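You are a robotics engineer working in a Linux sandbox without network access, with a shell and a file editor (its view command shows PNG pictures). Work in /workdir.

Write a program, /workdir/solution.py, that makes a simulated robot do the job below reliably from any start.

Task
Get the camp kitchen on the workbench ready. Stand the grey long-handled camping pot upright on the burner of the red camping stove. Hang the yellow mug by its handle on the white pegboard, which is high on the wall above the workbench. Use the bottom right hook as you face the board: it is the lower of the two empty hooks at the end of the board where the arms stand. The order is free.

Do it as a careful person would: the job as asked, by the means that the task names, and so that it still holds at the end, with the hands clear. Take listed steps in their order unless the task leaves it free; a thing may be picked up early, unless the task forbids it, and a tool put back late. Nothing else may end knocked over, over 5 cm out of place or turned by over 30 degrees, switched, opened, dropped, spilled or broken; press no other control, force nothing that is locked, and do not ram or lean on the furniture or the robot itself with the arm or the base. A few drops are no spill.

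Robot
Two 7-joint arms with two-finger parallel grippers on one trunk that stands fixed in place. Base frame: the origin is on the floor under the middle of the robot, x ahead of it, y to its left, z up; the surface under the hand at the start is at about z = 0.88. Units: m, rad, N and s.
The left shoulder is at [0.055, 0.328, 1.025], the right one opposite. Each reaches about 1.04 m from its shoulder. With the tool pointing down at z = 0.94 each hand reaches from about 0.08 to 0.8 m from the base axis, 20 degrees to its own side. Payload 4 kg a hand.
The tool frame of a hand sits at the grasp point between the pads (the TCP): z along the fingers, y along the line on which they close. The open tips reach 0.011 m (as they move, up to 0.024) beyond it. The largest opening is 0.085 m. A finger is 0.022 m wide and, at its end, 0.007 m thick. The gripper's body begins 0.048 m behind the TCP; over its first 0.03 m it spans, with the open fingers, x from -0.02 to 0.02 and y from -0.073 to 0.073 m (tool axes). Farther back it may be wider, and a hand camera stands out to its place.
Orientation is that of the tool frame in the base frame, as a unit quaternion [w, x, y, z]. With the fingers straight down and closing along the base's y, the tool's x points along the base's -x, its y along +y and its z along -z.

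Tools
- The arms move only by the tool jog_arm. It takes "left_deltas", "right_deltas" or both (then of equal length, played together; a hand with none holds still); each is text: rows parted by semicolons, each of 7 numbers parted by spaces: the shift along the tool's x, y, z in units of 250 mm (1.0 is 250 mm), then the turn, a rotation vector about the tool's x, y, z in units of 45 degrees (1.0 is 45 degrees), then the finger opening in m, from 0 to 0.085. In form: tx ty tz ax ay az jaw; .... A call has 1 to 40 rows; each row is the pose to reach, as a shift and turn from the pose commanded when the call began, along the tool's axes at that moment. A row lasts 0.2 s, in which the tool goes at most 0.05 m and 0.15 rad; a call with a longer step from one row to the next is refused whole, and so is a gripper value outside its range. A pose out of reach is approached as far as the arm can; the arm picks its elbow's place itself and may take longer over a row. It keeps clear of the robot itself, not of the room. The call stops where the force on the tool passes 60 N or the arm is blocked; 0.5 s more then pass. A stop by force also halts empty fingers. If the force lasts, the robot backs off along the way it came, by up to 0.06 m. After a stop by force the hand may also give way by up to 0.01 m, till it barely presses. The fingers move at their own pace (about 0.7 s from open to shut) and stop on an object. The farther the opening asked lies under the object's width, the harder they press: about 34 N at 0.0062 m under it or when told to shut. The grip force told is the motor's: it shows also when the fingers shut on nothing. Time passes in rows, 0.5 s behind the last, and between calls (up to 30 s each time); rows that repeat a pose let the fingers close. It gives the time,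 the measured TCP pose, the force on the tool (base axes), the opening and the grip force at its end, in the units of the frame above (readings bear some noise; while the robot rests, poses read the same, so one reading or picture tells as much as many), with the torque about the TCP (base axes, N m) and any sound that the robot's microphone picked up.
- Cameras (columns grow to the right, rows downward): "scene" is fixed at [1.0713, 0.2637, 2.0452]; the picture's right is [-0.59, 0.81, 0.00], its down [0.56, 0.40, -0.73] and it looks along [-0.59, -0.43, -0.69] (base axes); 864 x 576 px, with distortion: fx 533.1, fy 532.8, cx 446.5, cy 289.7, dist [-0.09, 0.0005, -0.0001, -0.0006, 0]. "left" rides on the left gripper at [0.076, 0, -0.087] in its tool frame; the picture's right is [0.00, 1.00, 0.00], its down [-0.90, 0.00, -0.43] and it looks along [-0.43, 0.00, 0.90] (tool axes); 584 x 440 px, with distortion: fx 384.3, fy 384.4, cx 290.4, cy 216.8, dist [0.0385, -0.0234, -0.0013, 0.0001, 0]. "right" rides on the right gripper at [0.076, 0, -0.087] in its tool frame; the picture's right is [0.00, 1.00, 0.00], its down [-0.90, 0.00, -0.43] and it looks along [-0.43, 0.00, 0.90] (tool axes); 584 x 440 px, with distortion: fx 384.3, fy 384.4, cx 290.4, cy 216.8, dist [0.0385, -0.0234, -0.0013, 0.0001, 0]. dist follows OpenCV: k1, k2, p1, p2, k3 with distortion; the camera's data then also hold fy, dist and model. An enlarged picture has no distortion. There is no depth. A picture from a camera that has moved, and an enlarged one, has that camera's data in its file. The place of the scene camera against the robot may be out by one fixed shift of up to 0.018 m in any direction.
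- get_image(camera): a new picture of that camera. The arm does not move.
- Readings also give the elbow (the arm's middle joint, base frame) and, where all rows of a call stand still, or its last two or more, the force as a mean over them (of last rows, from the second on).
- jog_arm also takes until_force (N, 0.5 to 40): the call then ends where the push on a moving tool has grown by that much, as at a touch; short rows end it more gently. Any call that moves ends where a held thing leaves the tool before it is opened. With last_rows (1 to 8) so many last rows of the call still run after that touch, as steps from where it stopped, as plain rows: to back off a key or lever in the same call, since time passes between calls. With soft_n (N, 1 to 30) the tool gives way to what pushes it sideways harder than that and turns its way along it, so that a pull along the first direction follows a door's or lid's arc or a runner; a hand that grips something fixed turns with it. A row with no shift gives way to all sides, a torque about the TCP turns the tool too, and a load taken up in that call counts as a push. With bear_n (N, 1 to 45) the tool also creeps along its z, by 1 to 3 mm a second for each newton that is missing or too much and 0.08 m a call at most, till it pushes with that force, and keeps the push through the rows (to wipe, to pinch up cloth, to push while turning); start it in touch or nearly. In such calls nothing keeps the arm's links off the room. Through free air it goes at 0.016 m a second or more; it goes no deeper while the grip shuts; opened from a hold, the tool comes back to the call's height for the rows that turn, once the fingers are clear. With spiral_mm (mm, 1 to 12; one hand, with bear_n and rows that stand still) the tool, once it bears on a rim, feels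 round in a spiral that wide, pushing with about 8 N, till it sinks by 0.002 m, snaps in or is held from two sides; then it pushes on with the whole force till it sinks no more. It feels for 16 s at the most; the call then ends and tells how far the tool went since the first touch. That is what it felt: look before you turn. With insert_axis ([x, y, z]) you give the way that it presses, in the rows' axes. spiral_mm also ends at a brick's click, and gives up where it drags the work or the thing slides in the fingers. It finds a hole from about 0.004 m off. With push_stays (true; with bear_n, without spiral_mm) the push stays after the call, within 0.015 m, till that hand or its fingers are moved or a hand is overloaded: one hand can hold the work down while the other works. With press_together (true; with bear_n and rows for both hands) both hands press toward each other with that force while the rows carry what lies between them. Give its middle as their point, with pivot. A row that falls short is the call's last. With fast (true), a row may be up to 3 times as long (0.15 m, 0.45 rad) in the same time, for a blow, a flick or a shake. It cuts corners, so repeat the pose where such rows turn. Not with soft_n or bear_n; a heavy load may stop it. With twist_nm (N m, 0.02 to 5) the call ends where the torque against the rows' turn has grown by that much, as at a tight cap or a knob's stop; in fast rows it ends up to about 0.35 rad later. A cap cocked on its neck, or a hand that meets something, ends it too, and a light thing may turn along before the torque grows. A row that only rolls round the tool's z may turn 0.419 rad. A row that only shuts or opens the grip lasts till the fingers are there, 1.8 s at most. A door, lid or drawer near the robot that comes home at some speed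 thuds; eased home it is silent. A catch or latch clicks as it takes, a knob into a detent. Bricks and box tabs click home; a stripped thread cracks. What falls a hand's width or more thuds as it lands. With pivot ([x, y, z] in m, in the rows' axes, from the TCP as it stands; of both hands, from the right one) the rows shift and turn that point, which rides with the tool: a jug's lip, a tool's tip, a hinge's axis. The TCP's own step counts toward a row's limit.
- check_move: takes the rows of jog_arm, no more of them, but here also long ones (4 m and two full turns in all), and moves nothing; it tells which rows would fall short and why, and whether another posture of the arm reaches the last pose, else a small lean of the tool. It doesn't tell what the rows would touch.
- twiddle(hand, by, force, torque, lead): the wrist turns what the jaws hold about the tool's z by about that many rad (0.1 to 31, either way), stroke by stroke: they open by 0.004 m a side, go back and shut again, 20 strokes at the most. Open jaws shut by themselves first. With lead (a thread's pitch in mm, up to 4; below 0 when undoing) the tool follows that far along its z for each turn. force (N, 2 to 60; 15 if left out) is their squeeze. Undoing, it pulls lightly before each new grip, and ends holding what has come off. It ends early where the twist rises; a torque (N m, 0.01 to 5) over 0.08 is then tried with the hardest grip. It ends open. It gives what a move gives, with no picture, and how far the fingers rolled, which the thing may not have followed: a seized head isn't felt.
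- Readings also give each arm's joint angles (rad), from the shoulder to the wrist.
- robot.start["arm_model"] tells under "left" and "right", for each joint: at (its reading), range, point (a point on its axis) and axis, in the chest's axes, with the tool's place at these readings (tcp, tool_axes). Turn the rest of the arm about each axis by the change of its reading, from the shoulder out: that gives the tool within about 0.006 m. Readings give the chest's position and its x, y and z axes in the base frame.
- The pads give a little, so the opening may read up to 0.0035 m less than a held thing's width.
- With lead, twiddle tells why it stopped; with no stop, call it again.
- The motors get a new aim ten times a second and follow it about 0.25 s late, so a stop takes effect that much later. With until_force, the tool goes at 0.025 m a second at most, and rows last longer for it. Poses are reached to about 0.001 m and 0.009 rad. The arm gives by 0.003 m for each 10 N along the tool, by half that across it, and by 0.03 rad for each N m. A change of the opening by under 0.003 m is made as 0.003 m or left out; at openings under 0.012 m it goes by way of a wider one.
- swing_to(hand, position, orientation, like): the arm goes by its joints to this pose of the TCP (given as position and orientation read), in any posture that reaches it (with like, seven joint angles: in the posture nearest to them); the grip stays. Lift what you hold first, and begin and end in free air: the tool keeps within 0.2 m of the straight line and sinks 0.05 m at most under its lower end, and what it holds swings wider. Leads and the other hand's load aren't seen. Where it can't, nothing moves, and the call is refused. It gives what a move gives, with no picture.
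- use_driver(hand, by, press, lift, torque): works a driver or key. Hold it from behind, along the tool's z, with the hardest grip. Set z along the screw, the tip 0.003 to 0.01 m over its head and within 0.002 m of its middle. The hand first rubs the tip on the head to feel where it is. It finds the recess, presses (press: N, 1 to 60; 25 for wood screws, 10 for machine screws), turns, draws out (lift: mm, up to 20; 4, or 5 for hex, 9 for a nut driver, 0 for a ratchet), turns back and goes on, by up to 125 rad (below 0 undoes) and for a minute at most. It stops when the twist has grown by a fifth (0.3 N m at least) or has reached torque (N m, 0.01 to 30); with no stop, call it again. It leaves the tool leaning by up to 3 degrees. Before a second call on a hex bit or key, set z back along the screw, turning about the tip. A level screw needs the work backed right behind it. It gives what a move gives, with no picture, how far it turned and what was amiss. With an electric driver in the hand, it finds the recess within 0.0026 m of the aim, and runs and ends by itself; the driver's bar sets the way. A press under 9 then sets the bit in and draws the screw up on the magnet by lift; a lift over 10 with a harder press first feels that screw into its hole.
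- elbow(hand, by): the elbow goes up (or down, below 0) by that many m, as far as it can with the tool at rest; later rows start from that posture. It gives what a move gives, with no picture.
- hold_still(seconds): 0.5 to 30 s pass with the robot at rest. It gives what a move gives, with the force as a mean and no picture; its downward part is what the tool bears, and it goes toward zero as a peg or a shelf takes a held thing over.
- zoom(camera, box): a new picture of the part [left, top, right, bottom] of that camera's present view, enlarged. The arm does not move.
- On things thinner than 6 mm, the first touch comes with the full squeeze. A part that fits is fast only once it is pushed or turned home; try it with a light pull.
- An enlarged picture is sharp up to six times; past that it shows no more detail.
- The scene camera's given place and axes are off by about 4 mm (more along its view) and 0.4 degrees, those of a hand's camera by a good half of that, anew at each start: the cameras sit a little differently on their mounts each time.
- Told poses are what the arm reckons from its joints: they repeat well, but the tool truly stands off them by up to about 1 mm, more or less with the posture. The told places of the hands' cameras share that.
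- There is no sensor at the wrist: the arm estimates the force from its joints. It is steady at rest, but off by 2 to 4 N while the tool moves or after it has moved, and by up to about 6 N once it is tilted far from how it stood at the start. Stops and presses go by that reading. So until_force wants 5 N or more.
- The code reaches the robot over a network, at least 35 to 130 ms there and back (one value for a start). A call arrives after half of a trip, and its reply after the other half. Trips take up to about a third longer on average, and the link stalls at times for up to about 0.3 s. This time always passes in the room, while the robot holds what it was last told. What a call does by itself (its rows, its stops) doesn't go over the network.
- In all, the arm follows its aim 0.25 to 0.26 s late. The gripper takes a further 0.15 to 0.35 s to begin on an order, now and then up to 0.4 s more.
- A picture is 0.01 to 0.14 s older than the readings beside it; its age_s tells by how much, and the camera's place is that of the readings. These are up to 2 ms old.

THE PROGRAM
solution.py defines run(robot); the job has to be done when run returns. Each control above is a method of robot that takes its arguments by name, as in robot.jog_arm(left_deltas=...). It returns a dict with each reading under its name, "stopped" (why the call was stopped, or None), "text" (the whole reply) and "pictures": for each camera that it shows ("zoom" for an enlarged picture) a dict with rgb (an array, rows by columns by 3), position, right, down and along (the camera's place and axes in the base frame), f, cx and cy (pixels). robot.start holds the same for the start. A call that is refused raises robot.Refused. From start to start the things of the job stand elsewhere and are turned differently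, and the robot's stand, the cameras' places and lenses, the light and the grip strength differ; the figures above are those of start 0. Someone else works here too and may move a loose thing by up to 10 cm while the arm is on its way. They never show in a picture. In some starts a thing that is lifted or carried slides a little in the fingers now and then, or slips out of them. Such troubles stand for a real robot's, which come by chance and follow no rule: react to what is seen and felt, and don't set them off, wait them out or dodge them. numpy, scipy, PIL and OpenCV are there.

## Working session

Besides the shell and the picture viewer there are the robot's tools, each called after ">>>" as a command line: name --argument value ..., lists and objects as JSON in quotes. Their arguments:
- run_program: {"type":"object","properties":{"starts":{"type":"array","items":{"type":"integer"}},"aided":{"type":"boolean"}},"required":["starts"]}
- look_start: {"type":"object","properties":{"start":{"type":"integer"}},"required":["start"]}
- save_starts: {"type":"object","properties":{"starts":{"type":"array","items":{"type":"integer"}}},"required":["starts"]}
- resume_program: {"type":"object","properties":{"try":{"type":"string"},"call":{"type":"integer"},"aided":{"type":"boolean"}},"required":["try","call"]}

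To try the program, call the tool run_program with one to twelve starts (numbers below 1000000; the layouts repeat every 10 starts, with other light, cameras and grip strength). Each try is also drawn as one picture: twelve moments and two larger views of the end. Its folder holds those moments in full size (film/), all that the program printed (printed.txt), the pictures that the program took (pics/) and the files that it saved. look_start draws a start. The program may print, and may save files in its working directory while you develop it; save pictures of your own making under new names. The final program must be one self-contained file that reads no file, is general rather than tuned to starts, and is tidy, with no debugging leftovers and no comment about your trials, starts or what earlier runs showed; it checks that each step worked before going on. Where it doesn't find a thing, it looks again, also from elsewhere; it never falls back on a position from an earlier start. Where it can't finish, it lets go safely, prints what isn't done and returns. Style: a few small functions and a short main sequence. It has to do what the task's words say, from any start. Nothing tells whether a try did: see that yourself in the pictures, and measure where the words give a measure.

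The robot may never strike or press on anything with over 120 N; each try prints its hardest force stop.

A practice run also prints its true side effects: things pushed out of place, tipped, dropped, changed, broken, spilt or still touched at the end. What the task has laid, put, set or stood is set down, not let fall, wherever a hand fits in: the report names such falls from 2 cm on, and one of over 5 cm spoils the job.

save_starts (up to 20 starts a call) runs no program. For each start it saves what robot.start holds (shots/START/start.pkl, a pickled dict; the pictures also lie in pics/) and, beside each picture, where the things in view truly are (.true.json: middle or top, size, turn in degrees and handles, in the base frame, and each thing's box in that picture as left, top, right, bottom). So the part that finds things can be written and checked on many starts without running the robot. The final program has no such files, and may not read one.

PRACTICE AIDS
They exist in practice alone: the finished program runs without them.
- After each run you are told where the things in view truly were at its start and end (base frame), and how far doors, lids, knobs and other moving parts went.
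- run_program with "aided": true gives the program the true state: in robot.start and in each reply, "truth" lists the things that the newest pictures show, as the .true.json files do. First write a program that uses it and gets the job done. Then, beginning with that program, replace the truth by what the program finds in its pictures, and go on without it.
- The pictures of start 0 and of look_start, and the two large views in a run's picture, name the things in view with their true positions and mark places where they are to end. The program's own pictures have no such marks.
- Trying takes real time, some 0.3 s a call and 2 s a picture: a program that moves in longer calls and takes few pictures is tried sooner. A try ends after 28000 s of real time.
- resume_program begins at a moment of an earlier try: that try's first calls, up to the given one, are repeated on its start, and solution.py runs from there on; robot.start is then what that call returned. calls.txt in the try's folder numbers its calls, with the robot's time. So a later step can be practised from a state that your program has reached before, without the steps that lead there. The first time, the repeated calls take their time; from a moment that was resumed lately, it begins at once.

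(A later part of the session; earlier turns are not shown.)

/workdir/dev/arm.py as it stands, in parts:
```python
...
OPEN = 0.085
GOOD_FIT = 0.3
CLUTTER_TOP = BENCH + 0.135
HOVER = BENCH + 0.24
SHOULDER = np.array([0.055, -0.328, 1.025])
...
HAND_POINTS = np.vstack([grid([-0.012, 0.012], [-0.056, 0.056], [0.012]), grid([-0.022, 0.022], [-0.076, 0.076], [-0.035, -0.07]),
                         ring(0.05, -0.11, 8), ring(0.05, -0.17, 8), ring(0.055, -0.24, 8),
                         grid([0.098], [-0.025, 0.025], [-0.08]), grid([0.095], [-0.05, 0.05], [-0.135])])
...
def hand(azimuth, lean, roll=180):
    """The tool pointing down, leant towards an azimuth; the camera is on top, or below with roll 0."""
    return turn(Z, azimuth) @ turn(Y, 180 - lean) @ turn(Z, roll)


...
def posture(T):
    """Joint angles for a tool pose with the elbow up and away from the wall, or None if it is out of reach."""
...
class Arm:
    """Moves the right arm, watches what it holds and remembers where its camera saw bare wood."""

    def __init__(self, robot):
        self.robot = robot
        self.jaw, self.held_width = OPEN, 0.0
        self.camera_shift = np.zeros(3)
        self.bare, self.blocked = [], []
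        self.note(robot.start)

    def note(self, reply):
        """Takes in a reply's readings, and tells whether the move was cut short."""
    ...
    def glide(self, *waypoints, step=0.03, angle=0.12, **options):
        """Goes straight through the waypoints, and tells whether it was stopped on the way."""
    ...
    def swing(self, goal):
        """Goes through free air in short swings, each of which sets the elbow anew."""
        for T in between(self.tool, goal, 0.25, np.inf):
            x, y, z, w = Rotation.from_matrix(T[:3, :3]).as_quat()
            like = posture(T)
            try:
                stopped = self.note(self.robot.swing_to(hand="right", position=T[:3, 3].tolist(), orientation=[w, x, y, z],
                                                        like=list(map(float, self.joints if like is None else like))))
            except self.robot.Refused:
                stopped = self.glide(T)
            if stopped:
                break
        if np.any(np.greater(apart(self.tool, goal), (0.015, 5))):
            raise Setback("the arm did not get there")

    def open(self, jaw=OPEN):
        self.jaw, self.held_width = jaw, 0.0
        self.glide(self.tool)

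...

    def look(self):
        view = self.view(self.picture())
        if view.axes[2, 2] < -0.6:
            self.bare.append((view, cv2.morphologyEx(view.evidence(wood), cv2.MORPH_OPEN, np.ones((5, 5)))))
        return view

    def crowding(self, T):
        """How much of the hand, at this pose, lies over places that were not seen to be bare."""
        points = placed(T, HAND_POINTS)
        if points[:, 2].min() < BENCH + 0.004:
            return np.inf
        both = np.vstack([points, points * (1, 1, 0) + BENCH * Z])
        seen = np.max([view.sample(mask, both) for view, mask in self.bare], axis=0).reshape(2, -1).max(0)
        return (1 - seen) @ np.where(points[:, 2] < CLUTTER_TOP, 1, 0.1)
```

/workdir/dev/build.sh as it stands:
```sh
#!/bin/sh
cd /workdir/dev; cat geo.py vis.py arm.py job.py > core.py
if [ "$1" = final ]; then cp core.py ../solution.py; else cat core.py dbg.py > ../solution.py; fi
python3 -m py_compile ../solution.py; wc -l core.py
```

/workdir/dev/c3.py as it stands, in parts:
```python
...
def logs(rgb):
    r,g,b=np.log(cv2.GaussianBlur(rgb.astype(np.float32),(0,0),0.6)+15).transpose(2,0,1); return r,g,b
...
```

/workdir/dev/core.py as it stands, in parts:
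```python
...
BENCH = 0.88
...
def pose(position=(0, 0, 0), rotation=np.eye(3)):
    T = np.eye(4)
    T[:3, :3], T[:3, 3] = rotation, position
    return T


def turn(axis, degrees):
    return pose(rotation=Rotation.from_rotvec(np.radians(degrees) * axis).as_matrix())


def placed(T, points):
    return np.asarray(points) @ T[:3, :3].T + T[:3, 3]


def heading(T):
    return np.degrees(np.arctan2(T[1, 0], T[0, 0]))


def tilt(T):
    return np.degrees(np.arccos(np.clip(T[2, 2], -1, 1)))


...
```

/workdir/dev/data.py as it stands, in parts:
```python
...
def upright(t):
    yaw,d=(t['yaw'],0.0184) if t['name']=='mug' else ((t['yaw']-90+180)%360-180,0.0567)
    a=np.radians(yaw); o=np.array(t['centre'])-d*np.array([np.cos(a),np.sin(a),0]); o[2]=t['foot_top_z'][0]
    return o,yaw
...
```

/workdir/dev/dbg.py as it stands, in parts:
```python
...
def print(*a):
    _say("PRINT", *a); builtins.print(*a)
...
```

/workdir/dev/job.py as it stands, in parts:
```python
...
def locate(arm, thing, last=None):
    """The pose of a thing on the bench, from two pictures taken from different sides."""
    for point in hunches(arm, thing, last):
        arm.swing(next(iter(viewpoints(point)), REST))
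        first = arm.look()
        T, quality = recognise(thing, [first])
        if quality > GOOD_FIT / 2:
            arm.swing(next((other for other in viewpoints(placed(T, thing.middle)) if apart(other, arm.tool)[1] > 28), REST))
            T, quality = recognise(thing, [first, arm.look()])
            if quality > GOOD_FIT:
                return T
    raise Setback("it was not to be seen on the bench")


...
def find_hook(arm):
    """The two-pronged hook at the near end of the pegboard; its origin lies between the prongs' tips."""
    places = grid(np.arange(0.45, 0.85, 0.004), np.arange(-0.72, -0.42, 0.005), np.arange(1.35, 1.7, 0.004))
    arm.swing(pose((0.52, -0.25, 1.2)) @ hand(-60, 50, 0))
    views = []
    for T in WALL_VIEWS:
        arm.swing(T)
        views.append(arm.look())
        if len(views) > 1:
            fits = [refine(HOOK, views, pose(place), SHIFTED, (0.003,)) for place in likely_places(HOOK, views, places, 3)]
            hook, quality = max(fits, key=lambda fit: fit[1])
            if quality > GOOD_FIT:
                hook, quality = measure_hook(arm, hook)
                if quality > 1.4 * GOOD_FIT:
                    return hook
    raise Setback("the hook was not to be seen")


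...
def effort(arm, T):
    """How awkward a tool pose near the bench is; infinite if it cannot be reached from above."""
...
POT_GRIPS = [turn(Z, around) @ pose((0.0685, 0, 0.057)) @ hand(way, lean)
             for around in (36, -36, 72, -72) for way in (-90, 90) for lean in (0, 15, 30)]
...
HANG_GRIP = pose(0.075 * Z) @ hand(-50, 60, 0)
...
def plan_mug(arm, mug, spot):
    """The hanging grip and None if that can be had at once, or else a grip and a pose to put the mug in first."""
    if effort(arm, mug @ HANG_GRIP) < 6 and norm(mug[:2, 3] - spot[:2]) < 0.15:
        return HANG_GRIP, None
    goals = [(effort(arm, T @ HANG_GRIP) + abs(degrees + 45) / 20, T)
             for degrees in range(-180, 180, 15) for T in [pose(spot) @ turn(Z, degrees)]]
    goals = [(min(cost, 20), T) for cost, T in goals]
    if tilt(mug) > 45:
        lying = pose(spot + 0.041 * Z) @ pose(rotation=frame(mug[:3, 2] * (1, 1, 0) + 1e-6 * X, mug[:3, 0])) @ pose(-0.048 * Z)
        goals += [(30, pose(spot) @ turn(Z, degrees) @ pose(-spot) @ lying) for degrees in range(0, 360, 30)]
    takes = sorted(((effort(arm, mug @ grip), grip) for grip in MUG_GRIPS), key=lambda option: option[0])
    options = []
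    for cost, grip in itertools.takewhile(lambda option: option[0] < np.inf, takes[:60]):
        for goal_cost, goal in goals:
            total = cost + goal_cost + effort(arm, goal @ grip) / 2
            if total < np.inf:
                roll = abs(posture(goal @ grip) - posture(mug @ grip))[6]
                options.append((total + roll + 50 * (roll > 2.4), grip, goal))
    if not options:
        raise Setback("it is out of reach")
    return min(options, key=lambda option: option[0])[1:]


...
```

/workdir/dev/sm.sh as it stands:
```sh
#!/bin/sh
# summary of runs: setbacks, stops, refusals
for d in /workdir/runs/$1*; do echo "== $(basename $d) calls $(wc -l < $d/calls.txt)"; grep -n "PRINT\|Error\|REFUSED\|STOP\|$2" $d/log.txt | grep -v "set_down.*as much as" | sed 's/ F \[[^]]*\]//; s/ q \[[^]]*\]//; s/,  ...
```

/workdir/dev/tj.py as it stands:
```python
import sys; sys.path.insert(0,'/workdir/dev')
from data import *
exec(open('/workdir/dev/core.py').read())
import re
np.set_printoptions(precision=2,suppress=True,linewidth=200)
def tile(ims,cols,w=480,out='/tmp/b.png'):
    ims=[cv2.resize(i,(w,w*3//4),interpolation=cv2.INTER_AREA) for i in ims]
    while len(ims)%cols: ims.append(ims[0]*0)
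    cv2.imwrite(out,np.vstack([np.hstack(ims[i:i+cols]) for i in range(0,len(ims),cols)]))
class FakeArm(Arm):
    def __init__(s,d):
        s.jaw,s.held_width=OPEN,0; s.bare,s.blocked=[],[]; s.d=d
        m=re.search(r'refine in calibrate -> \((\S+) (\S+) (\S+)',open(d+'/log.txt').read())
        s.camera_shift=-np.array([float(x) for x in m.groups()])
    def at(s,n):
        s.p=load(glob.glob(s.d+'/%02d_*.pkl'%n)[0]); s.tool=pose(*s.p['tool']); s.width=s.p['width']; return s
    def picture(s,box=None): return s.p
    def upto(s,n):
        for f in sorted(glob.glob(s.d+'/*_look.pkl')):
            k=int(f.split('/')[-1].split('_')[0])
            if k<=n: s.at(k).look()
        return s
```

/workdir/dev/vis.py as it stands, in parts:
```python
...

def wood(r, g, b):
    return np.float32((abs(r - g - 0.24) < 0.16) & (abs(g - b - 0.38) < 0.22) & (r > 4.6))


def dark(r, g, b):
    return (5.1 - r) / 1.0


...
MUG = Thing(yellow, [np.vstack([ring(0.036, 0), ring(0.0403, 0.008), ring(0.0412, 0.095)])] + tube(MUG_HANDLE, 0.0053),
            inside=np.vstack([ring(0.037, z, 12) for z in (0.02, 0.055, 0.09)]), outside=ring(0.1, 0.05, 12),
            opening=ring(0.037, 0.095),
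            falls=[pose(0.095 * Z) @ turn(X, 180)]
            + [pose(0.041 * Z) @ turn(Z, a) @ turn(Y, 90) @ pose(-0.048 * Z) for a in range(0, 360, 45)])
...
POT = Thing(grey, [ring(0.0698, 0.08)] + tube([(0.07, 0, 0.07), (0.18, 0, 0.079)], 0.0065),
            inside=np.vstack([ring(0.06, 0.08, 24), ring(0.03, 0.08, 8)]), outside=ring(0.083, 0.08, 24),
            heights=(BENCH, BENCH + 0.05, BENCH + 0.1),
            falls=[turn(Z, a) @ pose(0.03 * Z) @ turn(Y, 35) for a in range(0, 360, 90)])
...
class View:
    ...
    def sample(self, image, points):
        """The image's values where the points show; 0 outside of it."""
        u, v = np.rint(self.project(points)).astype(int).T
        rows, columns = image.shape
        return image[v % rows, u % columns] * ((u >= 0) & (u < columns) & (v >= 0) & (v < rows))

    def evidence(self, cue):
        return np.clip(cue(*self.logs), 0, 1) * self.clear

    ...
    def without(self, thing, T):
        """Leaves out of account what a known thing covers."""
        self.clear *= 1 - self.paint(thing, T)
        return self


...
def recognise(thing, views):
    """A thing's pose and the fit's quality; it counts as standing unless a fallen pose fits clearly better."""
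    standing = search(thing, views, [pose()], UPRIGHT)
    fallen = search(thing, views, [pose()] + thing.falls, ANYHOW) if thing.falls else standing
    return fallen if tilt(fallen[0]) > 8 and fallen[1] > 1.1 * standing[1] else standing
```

```bash
cd /workdir/dev; python3 - <<'E'
s=open('vis.py').read()
old=s[s.index("def wood("):s.index("def dark(")]
s=s.replace(old,'''def wood(r, g, b):
    return np.float32((abs(r - g - 0.2) < 0.22) & (g - b > 0.1))


''')
open('vis.py','w').write(s)

s=open('arm.py').read()
s=s.replace('''            like = posture(T)
            try:
                stopped = self.note(self.robot.swing_to(hand="right", position=T[:3, 3].tolist(), orientation=[w, x, y, z],
                                                        like=list(map(float, self.joints if like is None else like))))
            except self.robot.Refused:
                stopped = self.glide(T)
''','''            like = self.joints if posture(T) is None else posture(T).tolist()
            try:
                reply = self.robot.swing_to(hand="right", position=T[:3, 3].tolist(), orientation=[w, x, y, z], like=like)
                stopped = self.note(reply)
            except self.robot.Refused:
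                half_roll = turn(Z, np.degrees(self.joints[6] - like[6]) / 2)
                stopped = self.glide(self.tool @ half_roll, T)
''')
old=s[s.index("    def look(self):"):]
new='''    def look(self):
        return self.view(self.picture())

    def survey(self, view):
        """Notes where a view shows wood (1) and where something else (-1)."""
        bare = cv2.morphologyEx(view.evidence(wood), cv2.MORPH_OPEN, np.ones((15, 15)))
        self.surveys.append((view, 2 * bare - view.clear))

    def crowding(self, T):
        """How much of the hand, at this pose, lies over places that were never seen bare but seen taken."""
        points = placed(T, HAND_POINTS)
        if points[:, 2].min() < BENCH + 0.004:
            return np.inf
        ground = points * (1, 1, 0) + BENCH * Z
        seen = np.array([view.sample(signs, spots) for view, signs in self.surveys for spots in (points, ground)])
        return ((seen.max(0) < 1) & (seen.min(0) < 0)) @ np.where(points[:, 2] < CLUTTER_TOP, 1, 0.1)
'''
s=s.replace(old,new).replace("self.bare, self.blocked","self.surveys, self.blocked").replace("remembers where its camera saw bare wood","remembers where its camera saw clutter")
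open('arm.py','w').write(s)

s=open('job.py').read()
s=s.replace('''        first = arm.look()
        T, quality = recognise(thing, [first])
''','''        views = [arm.look()]
        T, quality = recognise(thing, views)
''').replace('''            T, quality = recognise(thing, [first, arm.look()])
            if quality > GOOD_FIT:
''','''            views.append(arm.look())
            T, quality = recognise(thing, views)
            if quality > GOOD_FIT:
                for view in views:
                    arm.survey(view.without(thing, T))
''')
s=s.replace("abs(degrees + 45) / 20","abs(degrees + 30) / 10")
open('job.py','w').write(s)
s=open('tj.py').read()
s=s.replace("s.bare,s.blocked","s.surveys,s.blocked")
s=s[:s.index("    def upto")]+'''    def upto(s,n):
        for f in sorted(glob.glob(s.d+'/*_locate_look.pkl')):
            k=int(f.split('/')[-1].split('_')[0])
            if k<=n:
                v=s.at(k).look()
                for name,th in (('camping pot',POT),('mug',MUG)):
                    t=T(s.p,name)
                    if t and t['tilt']<3: o,y=upright(t); v.without(th,pose(o)@turn(Z,y))
                s.survey(v)
        return s
'''
open('tj.py','w').write(s)
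E
sh build.sh; cat > t13.py <<'E'
exec(open('/workdir/dev/tj.py').read())
for d,dx,dy in (('014_start0',0,0),('015_start1',0,0),('015_start5',.05,-.1)):
    a=FakeArm('/workdir/runs/'+d).upto(22); print(d,len(a.surveys))
    o=np.array([dx,dy,0]); pot=pose(o+(.371,-.139,.88))@turn(Z,20); mug=pose(o+(.78,-.12,.888))@turn(Z,-90); spot=o+(.39,-.133,.88)
    print(' pot',np.array([effort(a,pot@g) for g in POT_GRIPS[:12]]))
    print(' hang',np.array([effort(a,pose(spot)@turn(Z,y)@HANG_GRIP) for y in range(-60,61,15)]))
    for lean in (20,30,35,40,45,50): print(' first',lean,np.array([effort(a,mug@pose(.075*Z)@hand(ar,lean)) for ar in (30,40,50,130,145)]))
    g,goal=plan_mug(a,mug,spot); print(' plan',heading(g),180-tilt(g),heading(goal))
ims=[]
for v,m in a.surveys:
    im=np.uint8(np.clip(np.exp(np.dstack(v.logs[::-1]))-15,0,255)).copy(); im[m>0,0]=255; ims.append(im)
tile(ims,4,380)
E
python3 t13.py
```

```text
768 core.py
014_start0 8
 pot [ 0.15  0.85  1.6   0.15  4.79   inf  0.    0.75   inf  0.    5.83 11.51]
 hang [inf inf 3.  3.  4.  4.6 7.6 inf inf]
 first 20 [  inf   inf   inf  6.85 10.4 ]
 first 30 [  inf   inf  6.    9.23 12.54]
 first 35 [  inf   inf  6.5  10.92 13.4 ]
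 first 40 [  inf   inf  6.65 11.61 14.83]
 first 45 [  inf  5.9   7.   12.79 16.93]
 first 50 [  inf  6.15  7.15 14.95 18.9 ]
 plan 50.000000000000014 30.0 -29.999999999999996
015_start1 8
 pot [ 0.4   1.05  3.2   0.5   3.64   inf  0.25  0.75   inf  0.25  5.83 11.66]
 hang [  inf   inf 10.15  8.65  6.65  4.4   9.5    inf   inf]
 first 20 [ inf  inf  inf 6.75 9.65]
 first 30 [  inf   inf  6.2   9.38 12.79]
 first 35 [  inf   inf  7.   10.92 13.4 ]
 first 40 [  inf   inf  7.   11.71 14.93]
 first 45 [  inf  7.65  7.4  12.74 17.13]
 first 50 [  inf  7.    7.75 14.75 18.85]
 plan 130.0 20.00000000000003 15.000000000000002
015_start5 8
 pot [ 0.    0.75  1.5   0.    3.74   inf  0.15  0.85  1.5   0.15  5.88 11.96]
 hang [inf 3.  3.  3.  3.1 4.  inf inf inf]
 first 20 [inf inf inf inf inf]
 first 30 [ inf  inf 6.45 9.33  inf]
 first 35 [  inf   inf  6.85 11.02   inf]
 first 40 [  inf  7.5   6.85 11.91   inf]
 first 45 [  inf  7.35  7.3  12.89   inf]
 first 50 [  inf  8.1   7.35 14.9    inf]
 plan 50.000000000000014 30.0 -45.00000000000001
```

View /tmp/b.png

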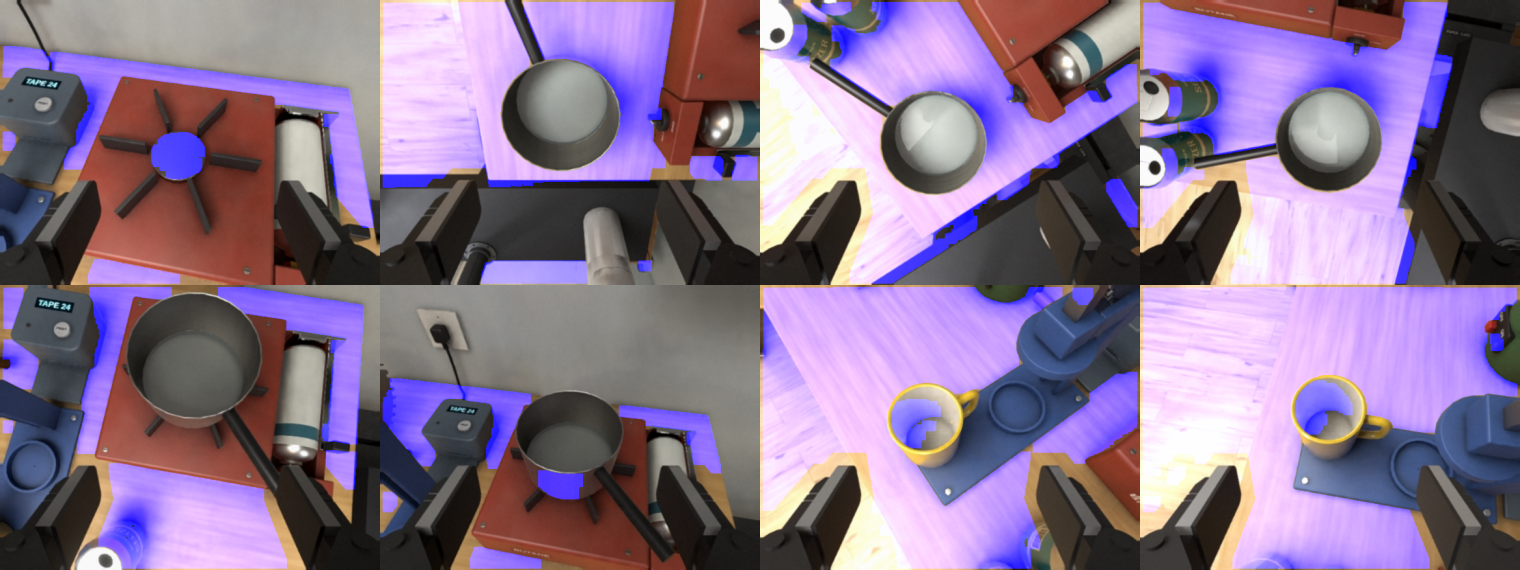

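```bash
cd /workdir/dev; python3 - <<'E'
s=open('arm.py').read()
s=s.replace('''        self.surveys.append((view, 2 * bare - view.clear))
''','''        self.surveys.append((view, np.where(view.logs[1] > GLARE, bare, 2 * bare - view.clear)))
''').replace('"""Notes where a view shows wood (1) and where something else (-1)."""','"""Notes where a view shows wood (1), something else (-1) or nothing to go by (0)."""')
s=s.replace("GOOD_FIT = 0.3\n","GOOD_FIT = 0.3\nGLARE = np.log(250)\n")
open('arm.py','w').write(s)
E
sh build.sh; python3 t13.py | grep "hang\|plan"
```

```text
769 core.py
 hang [inf inf 3.  3.  4.  4.6 7.6 inf inf]
 plan 50.000000000000014 30.0 -29.999999999999996
 hang [ inf  inf 3.   3.05 5.5  4.4  8.5   inf  inf]
 plan 50.000000000000014 30.0 -29.999999999999996
 hang [inf 3.  3.  3.  3.1 4.  inf inf inf]
 plan 50.000000000000014 30.0 -45.00000000000001
```

>>> run_program --starts '[2,3,7,12]' --aided true

```text
start 2: the program ran to its end; ended at 232 s after 104 calls; force stops 0; side effects: none; picture: runs/017_start2/film.png
truly, at the start (base frame, m): camping pot middle [0.424, -0.17, 0.923], turned 110.0 degrees; butane table stove trivet top [0.515, -0.46, 0.983], turned 180.0 degrees; mug middle [0.78, -0.189, 0.936], turned -90.0 degrees; bottom right pegboard hook top [0.632, -0.621, 1.553], turned 180.0 degrees; butane table stove knob middle [0.355, -0.321, 0.918], turned to 0.0 degrees (shut 0.0, open 180.0); butane canister middle [0.353, -0.46, 0.922], turned 180.0 degrees; butane table stove canister lock middle [0.333, -0.522, 0.936], slid to 0.0 (shut 0.0, open 0.016); butane table stove middle [0.47, -0.46, 0.931], turned 180.0 degrees; empty seltzer can middle [0.58, -0.21, 0.941], turned -20.0 degrees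; chalk drawer middle [0.384, -0.612, 1.278], slid to 0.0 (shut 0.0, open 0.105); felt pads drawer middle [0.281, -0.612, 1.278], slid to 0.0 (shut 0.0, open 0.105); empty seltzer can middle [0.58, -0.13, 0.941], turned -90.0 degrees; eyelets drawer middle [0.384, -0.612, 1.346], slid to 0.0 (shut 0.0, open 0.105); rivets drawer middle [0.281, -0.612, 1.346], slid to 0.0 (shut 0.0, open 0.105); shims drawer middle [0.178, -0.612, 1.278], slid to 0.0 (shut 0.0, open 0.105); can crusher lever middle [0.731, -0.379, 1.231], turned to 88.0 degrees (shut 0.0, open 88.0)
truly, at the end (base frame, m): camping pot middle [0.5, -0.406, 1.026], turned -159.0 degrees; mug middle [0.635, -0.616, 1.509], turned -173.0 degrees; bottom right pegboard hook top [0.632, -0.621, 1.553], turned 180.0 degrees; can crusher lever middle [0.731, -0.379, 1.231], turned to 88.0 degrees (shut 0.0, open 88.0); can crusher ram middle [0.75, -0.3, 1.108], slid to 0.115 (shut 0.0, open 0.115); fuses drawer middle [0.384, -0.612, 1.414], slid to 0.0 (shut 0.0, open 0.105); eyelets drawer middle [0.384, -0.612, 1.346], slid to 0.0 (shut 0.0, open 0.105); screws drawer middle [0.384, -0.612, 1.482], slid to 0.0 (shut 0.0, open 0.105); chalk drawer middle [0.384, -0.612, 1.278], slid to 0.0 (shut 0.0, open 0.105); braces drawer middle [0.384, -0.612, 1.55], slid to 0.0 (shut 0.0, open 0.105); wire nuts drawer middle [0.281, -0.612, 1.414], slid to 0.0 (shut 0.0, open 0.105); rivets drawer middle [0.281, -0.612, 1.346], slid to 0.0 (shut 0.0, open 0.105); anchors drawer middle [0.281, -0.612, 1.482], slid to 0.0 (shut 0.0, open 0.105); felt pads drawer middle [0.281, -0.612, 1.278], slid to 0.0 (shut 0.0, open 0.105); small nuts drawer middle [0.384, -0.612, 1.618], slid to 0.0 (shut 0.0, open 0.105);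 knobs drawer middle [0.281, -0.612, 1.55], slid to 0.0 (shut 0.0, open 0.105)
truly, parts that move: butane table stove knob turns from 0 (shut) to 180 (open) degrees: 0 at the start, 0 to 0 on the way, 0 at the end; butane table stove canister lock slides from 0 (shut) to 16 (open) mm: 0 at the start, 0 to 0 on the way, 0 at the end; chalk drawer slides from 0 (shut) to 105 (open) mm: 0 at the start, 0 to 0 on the way, 0 at the end; felt pads drawer slides from 0 (shut) to 105 (open) mm: 0 at the start, 0 to 0 on the way, 0 at the end; eyelets drawer slides from 0 (shut) to 105 (open) mm: 0 at the start, 0 to 0 on the way, 0 at the end; rivets drawer slides from 0 (shut) to 105 (open) mm: 0 at the start, 0 to 0 on the way, 0 at the end; shims drawer slides from 0 (shut) to 105 (open) mm: 0 at the start, 0 to 0 on the way, 0 at the end; can crusher lever turns from 0 (shut) to 88 (open) degrees: 88 at the start, 88 to 88 on the way, 88 at the end

start 3: the program ran to its end; ended at 489 s after 187 calls; force stops 0; side effects: none; picture: runs/017_start3/film.png
truly, at the start (base frame, m): camping pot middle [0.474, -0.12, 0.923], turned 110.0 degrees; butane table stove trivet top [0.565, -0.41, 0.983], turned 180.0 degrees; mug middle [0.83, -0.139, 0.936], turned -90.0 degrees; bottom right pegboard hook top [0.682, -0.571, 1.553], turned 180.0 degrees; butane table stove knob middle [0.405, -0.271, 0.918], turned to 0.0 degrees (shut 0.0, open 180.0); butane canister middle [0.403, -0.41, 0.922], turned 180.0 degrees; butane table stove canister lock middle [0.383, -0.472, 0.936], slid to 0.0 (shut 0.0, open 0.016); felt pads drawer middle [0.331, -0.562, 1.278], slid to 0.0 (shut 0.0, open 0.105); chalk drawer middle [0.434, -0.562, 1.278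], slid to 0.0 (shut 0.0, open 0.105); butane table stove middle [0.52, -0.41, 0.931], turned 180.0 degrees; shims drawer middle [0.228, -0.562, 1.278], slid to 0.0 (shut 0.0, open 0.105); rivets drawer middle [0.331, -0.562, 1.346], slid to 0.0 (shut 0.0, open 0.105); eyelets drawer middle [0.434, -0.562, 1.346], slid to 0.0 (shut 0.0, open 0.105); cotters drawer middle [0.228, -0.562, 1.346], slid to 0.0 (shut 0.0, open 0.105); empty seltzer can middle [0.63, -0.16, 0.941], turned -20.0 degrees; wire nuts drawer middle [0.331, -0.562, 1.414], slid to 0.0 (shut 0.0, open 0.105)
truly, at the end (base frame, m): camping pot middle [0.549, -0.354, 1.026], turned -160.0 degrees; mug middle [0.802, -0.163, 0.936], turned -110.0 degrees; bottom right pegboard hook top [0.682, -0.571, 1.553], turned 180.0 degrees; can crusher ram middle [0.8, -0.25, 1.106], slid to 0.1134 (shut 0.0, open 0.115); can crusher lever middle [0.781, -0.327, 1.231], turned to 86.8 degrees (shut 0.0, open 88.0); empty seltzer can middle [0.63, -0.16, 0.941], turned -20.0 degrees; empty seltzer can middle [0.63, -0.08, 0.941], turned -90.0 degrees; wind-up lantern crank middle [0.915, -0.41, 0.908], turned to -0.0 degrees (shut 0.0, open 360.0); butane table stove middle [0.52, -0.41, 0.931], turned 180.0 degrees; label printer middle [0.8, -0.448, 0.917], turned -180.0 degrees; wind-up lantern switch middle [1.028, -0.335, 0.924], slid to 0.0 (shut 0.0, open 0.016); wind-up lantern middle [1.018, -0.408, 1.017], turned 180.0 degrees; butane table stove knob middle [0.405, -0.271, 0.918], turned to 0.0 degrees (shut 0.0, open 180.0)
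truly, parts that move: butane table stove knob turns from 0 (shut) to 180 (open) degrees: 0 at the start, 0 to 0 on the way, 0 at the end; butane table stove canister lock slides from 0 (shut) to 16 (open) mm: 0 at the start, 0 to 0 on the way, 0 at the end; felt pads drawer slides from 0 (shut) to 105 (open) mm: 0 at the start, 0 to 0 on the way, 0 at the end; chalk drawer slides from 0 (shut) to 105 (open) mm: 0 at the start, 0 to 0 on the way, 0 at the end; shims drawer slides from 0 (shut) to 105 (open) mm: 0 at the start, 0 to 0 on the way, 0 at the end; rivets drawer slides from 0 (shut) to 105 (open) mm: 0 at the start, 0 to 0 on the way, 0 at the end; eyelets drawer slides from 0 (shut) to 105 (open) mm: 0 at the start, 0 to 0 on the way, 0 at the end; cotters drawer slides from 0 (shut) to 105 (open) mm: 0 at the start, 0 to 0 on the way, 0 at the end
mug: something is in the hand's way
mug: something is in the hand's way
mug: something is in the hand's way
mug: something is in the hand's way
mug: something is in the hand's way
mug: it slipped out of the fingers
mug: something is in the hand's way
mug: something is in the hand's way
mug: something is in the hand's way
mug: something is in the hand's way
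mug: something is in the hand's way
mug: something is in the hand's way
69, in run
    hang_mug(arm, hook, placed(spots[0], 0.02 * X) * (1, 1, 0) + BENCH * Z)
    ~~~~~~~~^^^^^^^^^^^^^^^^^^^^^^^^^^^^^^^^^^^^^^^^^^^^^^^^^^^^^^^^^^^^^^^
  File "solution.py", line 760, in hang_mug
    raise Setback("too many tries went wrong")
<run_path>.Setback: too many tries went wrong

start 7: the program ran to its end; ended at 275 s after 117 calls; force stops 0; side effects: none; picture: runs/017_start7/film.png
truly, at the start (base frame, m): camping pot middle [0.474, -0.17, 0.923], turned 110.0 degrees; butane table stove trivet top [0.565, -0.46, 0.983], turned 180.0 degrees; mug middle [0.83, -0.189, 0.936], turned -90.0 degrees; bottom right pegboard hook top [0.682, -0.621, 1.553], turned 180.0 degrees; butane table stove knob middle [0.405, -0.321, 0.918], turned to 0.0 degrees (shut 0.0, open 180.0); butane canister middle [0.403, -0.46, 0.922], turned 180.0 degrees; butane table stove canister lock middle [0.383, -0.522, 0.936], slid to 0.0 (shut 0.0, open 0.016); butane table stove middle [0.52, -0.46, 0.931], turned 180.0 degrees; felt pads drawer middle [0.331, -0.612, 1.278], slid to 0.0 (shut 0.0, open 0.105); chalk drawer middle [0.434, -0.612, 1.278], slid to 0.0 (shut 0.0, open 0.105); empty seltzer can middle [0.63, -0.21, 0.941], turned -20.0 degrees; shims drawer middle [0.228, -0.612, 1.278], slid to 0.0 (shut 0.0, open 0.105); rivets drawer middle [0.331, -0.612, 1.346], slid to 0.0 (shut 0.0, open 0.105); eyelets drawer middle [0.434, -0.612, 1.346], slid to 0.0 (shut 0.0, open 0.105); empty seltzer can middle [0.63, -0.13, 0.941], turned -90.0 degrees; cotters drawer middle [0.228, -0.612, 1.346], slid to 0.0 (shut 0.0, open 0.105)
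truly, at the end (base frame, m): camping pot middle [0.548, -0.404, 1.026], turned -159.0 degrees; butane table stove trivet top [0.565, -0.46, 0.983], turned 180.0 degrees; mug middle [0.687, -0.617, 1.509], turned -152.0 degrees; bottom right pegboard hook top [0.682, -0.621, 1.553], turned 180.0 degrees; can crusher lever middle [0.781, -0.379, 1.231], turned to 88.0 degrees (shut 0.0, open 88.0); fuses drawer middle [0.434, -0.612, 1.414], slid to 0.0 (shut 0.0, open 0.105); eyelets drawer middle [0.434, -0.612, 1.346], slid to 0.0 (shut 0.0, open 0.105); screws drawer middle [0.434, -0.612, 1.482], slid to 0.0 (shut 0.0, open 0.105); chalk drawer middle [0.434, -0.612, 1.278], slid to 0.0 (shut 0.0, open 0.105); braces drawer middle [0.434, -0.612, 1.55], slid to 0.0 (shut 0.0, open 0.105); can crusher ram middle [0.8, -0.3, 1.108], slid to 0.115 (shut 0.0, open 0.115); wire nuts drawer middle [0.331, -0.612, 1.414], slid to 0.0 (shut 0.0, open 0.105); rivets drawer middle [0.331, -0.612, 1.346], slid to 0.0 (shut 0.0, open 0.105); anchors drawer middle [0.331, -0.612, 1.482], slid to 0.0 (shut 0.0, open 0.105); felt pads drawer middle [0.331, -0.612, 1.278], slid to 0.0 (shut 0.0, open 0.105); small nuts drawer middle [0.434, -0.612, 1.618], slid to 0.0 (shut 0.0, open 0.105)
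truly, parts that move: butane table stove knob turns from 0 (shut) to 180 (open) degrees: 0 at the start, 0 to 0 on the way, 0 at the end; butane table stove canister lock slides from 0 (shut) to 16 (open) mm: 0 at the start, 0 to 0 on the way, 0 at the end; felt pads drawer slides from 0 (shut) to 105 (open) mm: 0 at the start, 0 to 0 on the way, 0 at the end; chalk drawer slides from 0 (shut) to 105 (open) mm: 0 at the start, 0 to 0 on the way, 0 at the end; shims drawer slides from 0 (shut) to 105 (open) mm: 0 at the start, 0 to 0 on the way, 0 at the end; rivets drawer slides from 0 (shut) to 105 (open) mm: 0 at the start, 0 to 0 on the way, 0 at the end; eyelets drawer slides from 0 (shut) to 105 (open) mm: 0 at the start, 0 to 0 on the way, 0 at the end; cotters drawer slides from 0 (shut) to 105 (open) mm: 0 at the start, 0 to 0 on the way, 0 at the end
mug: it is not where it was

start 12: the program ran to its end; ended at 234 s after 105 calls; force stops 0; side effects: none; picture: runs/017_start12/film.png
truly, at the start (base frame, m): camping pot middle [0.424, -0.17, 0.923], turned 110.0 degrees; butane table stove trivet top [0.515, -0.46, 0.983], turned 180.0 degrees; mug middle [0.78, -0.189, 0.936], turned -90.0 degrees; bottom right pegboard hook top [0.632, -0.621, 1.553], turned 180.0 degrees; butane table stove knob middle [0.355, -0.321, 0.918], turned to 0.0 degrees (shut 0.0, open 180.0); butane canister middle [0.353, -0.46, 0.922], turned 180.0 degrees; butane table stove canister lock middle [0.333, -0.522, 0.936], slid to 0.0 (shut 0.0, open 0.016); butane table stove middle [0.47, -0.46, 0.931], turned 180.0 degrees; empty seltzer can middle [0.58, -0.21, 0.941], turned -20.0 degrees; chalk drawer middle [0.384, -0.612, 1.278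], slid to 0.0 (shut 0.0, open 0.105); felt pads drawer middle [0.281, -0.612, 1.278], slid to 0.0 (shut 0.0, open 0.105); empty seltzer can middle [0.58, -0.13, 0.941], turned -90.0 degrees; eyelets drawer middle [0.384, -0.612, 1.346], slid to 0.0 (shut 0.0, open 0.105); rivets drawer middle [0.281, -0.612, 1.346], slid to 0.0 (shut 0.0, open 0.105); shims drawer middle [0.178, -0.612, 1.278], slid to 0.0 (shut 0.0, open 0.105); can crusher lever middle [0.731, -0.379, 1.231], turned to 88.0 degrees (shut 0.0, open 88.0)
truly, at the end (base frame, m): camping pot middle [0.5, -0.404, 1.026], turned -159.0 degrees; butane table stove trivet top [0.515, -0.46, 0.983], turned 180.0 degrees; mug middle [0.636, -0.616, 1.509], turned -141.0 degrees; bottom right pegboard hook top [0.632, -0.621, 1.553], turned 180.0 degrees; can crusher lever middle [0.731, -0.379, 1.231], turned to 88.0 degrees (shut 0.0, open 88.0); can crusher ram middle [0.75, -0.3, 1.108], slid to 0.115 (shut 0.0, open 0.115); eyelets drawer middle [0.384, -0.612, 1.346], slid to 0.0 (shut 0.0, open 0.105); fuses drawer middle [0.384, -0.612, 1.414], slid to 0.0 (shut 0.0, open 0.105); chalk drawer middle [0.384, -0.612, 1.278], slid to 0.0 (shut 0.0, open 0.105); screws drawer middle [0.384, -0.612, 1.482], slid to 0.0 (shut 0.0, open 0.105); braces drawer middle [0.384, -0.612, 1.55], slid to 0.0 (shut 0.0, open 0.105); rivets drawer middle [0.281, -0.612, 1.346], slid to 0.0 (shut 0.0, open 0.105); wire nuts drawer middle [0.281, -0.612, 1.414], slid to 0.0 (shut 0.0, open 0.105); felt pads drawer middle [0.281, -0.612, 1.278], slid to 0.0 (shut 0.0, open 0.105); anchors drawer middle [0.281, -0.612, 1.482], slid to 0.0 (shut 0.0, open 0.105); small nuts drawer middle [0.384, -0.612, 1.618], slid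 to 0.0 (shut 0.0, open 0.105)
truly, parts that move: butane table stove knob turns from 0 (shut) to 180 (open) degrees: 0 at the start, 0 to 0 on the way, 0 at the end; butane table stove canister lock slides from 0 (shut) to 16 (open) mm: 0 at the start, 0 to 0 on the way, 0 at the end; chalk drawer slides from 0 (shut) to 105 (open) mm: 0 at the start, 0 to 0 on the way, 0 at the end; felt pads drawer slides from 0 (shut) to 105 (open) mm: 0 at the start, 0 to 0 on the way, 0 at the end; eyelets drawer slides from 0 (shut) to 105 (open) mm: 0 at the start, 0 to 0 on the way, 0 at the end; rivets drawer slides from 0 (shut) to 105 (open) mm: 0 at the start, 0 to 0 on the way, 0 at the end; shims drawer slides from 0 (shut) to 105 (open) mm: 0 at the start, 0 to 0 on the way, 0 at the end; can crusher lever turns from 0 (shut) to 88 (open) degrees: 88 at the start, 88 to 88 on the way, 88 at the end
```

```bash
cd /workdir; dev/sm.sh 017 "plan_mug" | sed 's/pot\[[^]]*\] y[-0-9.]* t[0-9]* //; s/0.0000 0.0000//' | cut -c1-140 | grep -v "find_hook\|measure_hook"; grep -n "slipped" -B12 runs/017_start3/log.txt | sed 's/, /,/g; s/ w 0\./ w/; s/pot\[[^]]*\] y[-0-9.]* t[0-9]* //; s/ F \[[^]]*\]//' | grep -v pic | cut -c1-190
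```

```text
== 017_start12 calls 103
75:plan_mug in hang_mug -> ( 0.0750 y40 t150) (0.3883 -0.1835 0.8800 y-30 t0)
105:plan_mug in hang_mug -> ( 0.0750 y130 t120) None
130:   #97 t222 thread_mug glide (0.6081 -0.6175 1.4911 y25 t57) w0794 mug[0.636,-0.617,1.509] y34.0 t89 STOP  12 : touch
== 017_start2 calls 102
75:plan_mug in hang_mug -> ( 0.0750 y40 t150) (0.3909 -0.1840 0.8800 y-30 t0)
105:plan_mug in hang_mug -> ( 0.0750 y130 t120) None
130:   #97 t222 thread_mug glide (0.6086 -0.6159 1.4900 y24 t56) w0796 mug[0.635,-0.617,1.509] y-154.0 t91 STOP  11 : touch
== 017_start3 calls 184
74:plan_mug in hang_mug -> ( 0.0750 y130 t145) (0.4384 -0.1346 0.8800 y-30 t0)
77:   #55 t125 take glide (0.7965 -0.1514 1.1188 y42 t145) w0852 mug[0.83,-0.139,0.936] y-90.0 t0 STOP  1 : touch
80:PRINT mug: something is in the hand's way
89:plan_mug in hang_mug -> ( 0.0750 y-50 t145) (0.4384 -0.1346 0.8800 y-30 t0)
92:   #65 t156 take glide (0.7962 -0.1513 1.1165 y-138 t145) w0852 mug[0.83,-0.139,0.936] y-90.0 t0 STOP  2 : touch
95:PRINT mug: something is in the hand's way
104:plan_mug in hang_mug -> ( 0.0750 y145 t145) (0.4384 -0.1346 0.8800 y-30 t0)
107:   #75 t181 take glide (0.7760 -0.1552 1.1189 y58 t145) w0852 mug[0.83,-0.139,0.936] y-90.0 t0 STOP  2 : touch
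110:PRINT mug: something is in the hand's way
119:plan_mug in hang_mug -> ( 0.0750 y-35 t145) (0.4384 -0.1346 0.8800 y-30 t0)
122:   #85 t213 take glide (0.7779 -0.1551 1.1159 y-123 t146) w0852 mug[0.83,-0.139,0.936] y-90.0 t0 STOP  2 : touch
125:PRINT mug: something is in the hand's way
128:   REFUSED swing_to ['locate','swing'] 
135:plan_mug in hang_mug -> ( 0.0750 y130 t145) (0.4384 -0.1346 0.8800 y-30 t0)
138:   #95 t238 take glide (0.7963 -0.1513 1.0851 y42 t145) w0852 mug[0.83,-0.139,0.936] y-90.0 t0 STOP  5 : touch
141:PRINT mug: something is in the hand's way
151:plan_mug in hang_mug -> ( 0.0750 y50 t140) (0.4384 -0.1346 0.8800 y-90 t0)
165:   #114 t282 carry_mug glide (0.7842 -0.1466 1.0868 y-39 t140) w0 mug[0.802,-0.163,0.936] y-110.0 t0 STOP  5 : the held thing left the t
166:PRINT mug: it slipped out of the fingers
177:plan_mug in hang_mug -> ( 0.0750 y-50 t160) (0.4384 -0.1346 0.8800 y-30 t0)
180:   #125 t317 take glide (0.7786 -0.1562 1.0487 y-161 t160) w0852 mug[0.802,-0.163,0.936] y-110.0 t0 STOP  10 : touch
183:PRINT mug: something is in the hand's way
193:plan_mug in hang_mug -> ( 0.0750 y130 t160) (0.4384 -0.1346 0.8800 y-30 t0)
196:   #136 t348 take glide (0.7777 -0.1569 1.0488 y20 t160) w0848 mug[0.802,-0.163,0.936] y-110.0 t0 STOP  10 : touch
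199:PRINT mug: something is in the hand's way
209:plan_mug in hang_mug -> ( 0.0750 y-35 t160) (0.4384 -0.1346 0.8800 y-30 t0)
212:   #147 t385 take glide (0.7792 -0.1632 1.0515 y-145 t160) w0852 mug[0.802,-0.163,0.936] y-110.0 t0 STOP  10 : touch
215:PRINT mug: something is in the hand's way
225:plan_mug in hang_mug -> ( 0.0750 y145 t160) (0.4384 -0.1346 0.8800 y-30 t0)
228:   #158 t416 take glide (0.7791 -0.1646 1.0518 y35 t160) w0852 mug[0.802,-0.163,0.936] y-110.0 t0 STOP  10 : touch
231:PRINT mug: something is in the hand's way
241:plan_mug in hang_mug -> ( 0.0750 y-50 t160) (0.4384 -0.1346 0.8800 y-30 t0)
244:   #169 t455 take glide (0.7776 -0.1570 1.0493 y-160 t160) w0848 mug[0.802,-0.163,0.936] y-110.0 t0 STOP  10 : touch
247:PRINT mug: something is in the hand's way
257:plan_mug in hang_mug -> ( 0.0750 y130 t160) (0.4384 -0.1346 0.8800 y-30 t0)
260:   #180 t486 take glide (0.7783 -0.1578 1.0499 y20 t160) w0852 mug[0.802,-0.163,0.936] y-110.0 t0 STOP  10 : touch
263:PRINT mug: something is in the hand's way
== 017_start7 calls 115
74:plan_mug in hang_mug -> ( 0.0750 y50 t145) (0.4379 -0.1838 0.8800 y-30 t0)
80:PRINT mug: it is not where it was
90:plan_mug in hang_mug -> ( 0.0750 y40 t145) (0.4379 -0.1838 0.8800 y-30 t0)
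122:plan_mug in hang_mug -> ( 0.0750 y130 t120) None
147:   #109 t262 thread_mug glide (0.6551 -0.6185 1.4925 y27 t58) w0797 mug[0.684,-0.617,1.509] y-8.0 t88 STOP  14 : touch
154-   #106 t272 take glide (0.7906 -0.0904 1.0236 y-39 t140) w0852 q [-2.5,-1.1,-2.1,0.4,-0.3,1.4,-1.0] mug[0.83,-0.139,0.936] y-90.0 t0 
156-refine in take -> (0.8305 -0.1206 0.8876 y-89 t0) 0.67
157-   #108 t274 take glide (0.8140 -0.1066 0.9887 y-39 t140) w0852 q [-2.5,-1.2,-2.1,0.4,-0.4,1.3,-1.0] mug[0.83,-0.139,0.936] y-90.0 t0 
159-refine in take -> (0.8307 -0.1207 0.8876 y-89 t0) 0.62
160-   #110 t277 take glide (0.8317 -0.1210 0.9635 y-39 t140) w0852 q [-2.5,-1.2,-2.1,0.4,-0.4,1.3,-1.0] mug[0.83,-0.139,0.936] y-90.0 t0 
162-refine in take -> (0.8306 -0.1207 0.8876 y-89 t0) 0.58
163-   #112 t278 shut glide (0.8314 -0.1211 0.9639 y-39 t140) w0792 q [-2.5,-1.2,-2.1,0.4,-0.4,1.3,-1.0] mug[0.83,-0.139,0.936] y-90.0 t0 
164-   #113 t280 carry_mug glide (0.8318 -0.1205 0.9836 y-39 t140) w0792 q [-2.6,-1.2,-2.1,0.3,-0.4,1.4,-1.0] mug[0.831,-0.138,0.955] y-90.0 t0 
165-   #114 t282 carry_mug glide (0.7842 -0.1466 1.0868 y-39 t140) w0 q [-2.5,-1.0,-2.1,0.5,-0.3,1.4,-0.9] mug[0.802,-0.163,0.936] y-110.0 t0 STOP stopped in row 5 (right hand): the held thi
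166:PRINT mug: it slipped out of the fingers
```

```bash
cd /workdir; grep -h "refine in grip_now" runs/017_start{2,7,12,3}/log.txt runs/015_start5/log.txt; cat dev/slips.py | head -40; ls -d runs/00*; grep -l "left the tool" runs/*/log*.txt runs/*/printed.txt
```

```text
refine in grip_now -> (-0.0056 0.0545 0.0584 y-54 t169) 0.46
refine in grip_now -> (-0.0383 -0.0000 0.0627 y44 t149) 0.66
refine in grip_now -> (0.0652 0.0000 0.0368 y112 t119) 0.70
refine in grip_now -> (-0.0049 0.0542 0.0623 y-54 t169) 0.49
refine in grip_now -> (-0.0446 -0.0000 0.0567 y46 t143) 0.63
refine in grip_now -> (0.0660 0.0000 0.0383 y115 t123) 0.62
refine in grip_now -> (-0.0059 0.0556 0.0587 y-54 t170) 0.49
refine in grip_now -> (-0.0370 -0.0000 0.0628 y44 t151) 0.52
refine in grip_now -> (0.0641 0.0000 0.0379 y114 t121) 0.67
refine in grip_now -> (-0.0068 0.0551 0.0674 y-54 t169) 0.49
refine in grip_now -> (-0.0041 0.0688 0.0624 y-126 t179) 0.57
refine in grip_now -> (-0.0382 -0.0000 0.0629 y54 t149) 0.74
refine in grip_now -> (0.0648 0.0000 0.0368 y111 t118) 0.64
import re,sys
for s in sys.argv[1:]:
    L=open(s+'/printed.txt').read().split('\n')
    print('==',s)
    prev=None
    for i,l in enumerate(L):
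        m=re.match(r'(\S+)\s+t(\d+) (\[.*?\]) err.* w (\S+)\s+(?:pot (\[.*?\]) y(\S+) t(\S+))?\s*(?:mug (\[.*?\]) y(\S+) t(\S+))?(.*)',l)
        if m:
            w=float(m.group(4))
            if w<0.01 or 0.05<w<0.083 or 'STOP' in l:
                obj = ('pot',m.group(5),m.group(6),m.group(7)) if w<0.01 and i<32 else ('mug',m.group(8),m.group(9),m.group(10))
                print(m.group(1),'t'+m.group(2),re.sub(r'\s+',' ',m.group(3)),'w',w,*obj,re.sub(r'\s+',' ',m.group(11))[:70])
        elif re.match('MOVED|SLIP|FAIL',l): print(l[:100])
runs/002_start8
runs/003_start0
runs/004_start0
runs/005_start10
runs/006_start3
runs/006_start5
runs/007_start3
runs/007_start5
runs/008_start2
runs/008_start3
runs/009_start20
runs/009_start21
runs/009_start22
runs/009_start23
runs/009_start24
runs/009_start25
runs/009_start26
runs/009_start27
runs/009_start28
runs/009_start29
runs/009_start33
runs/009_start37
runs/017_start3/log.txt
runs/007_start3/printed.txt
runs/009_start22/printed.txt
runs/009_start23/printed.txt
runs/009_start27/printed.txt
runs/009_start33/printed.txt
runs/009_start37/printed.txt
```

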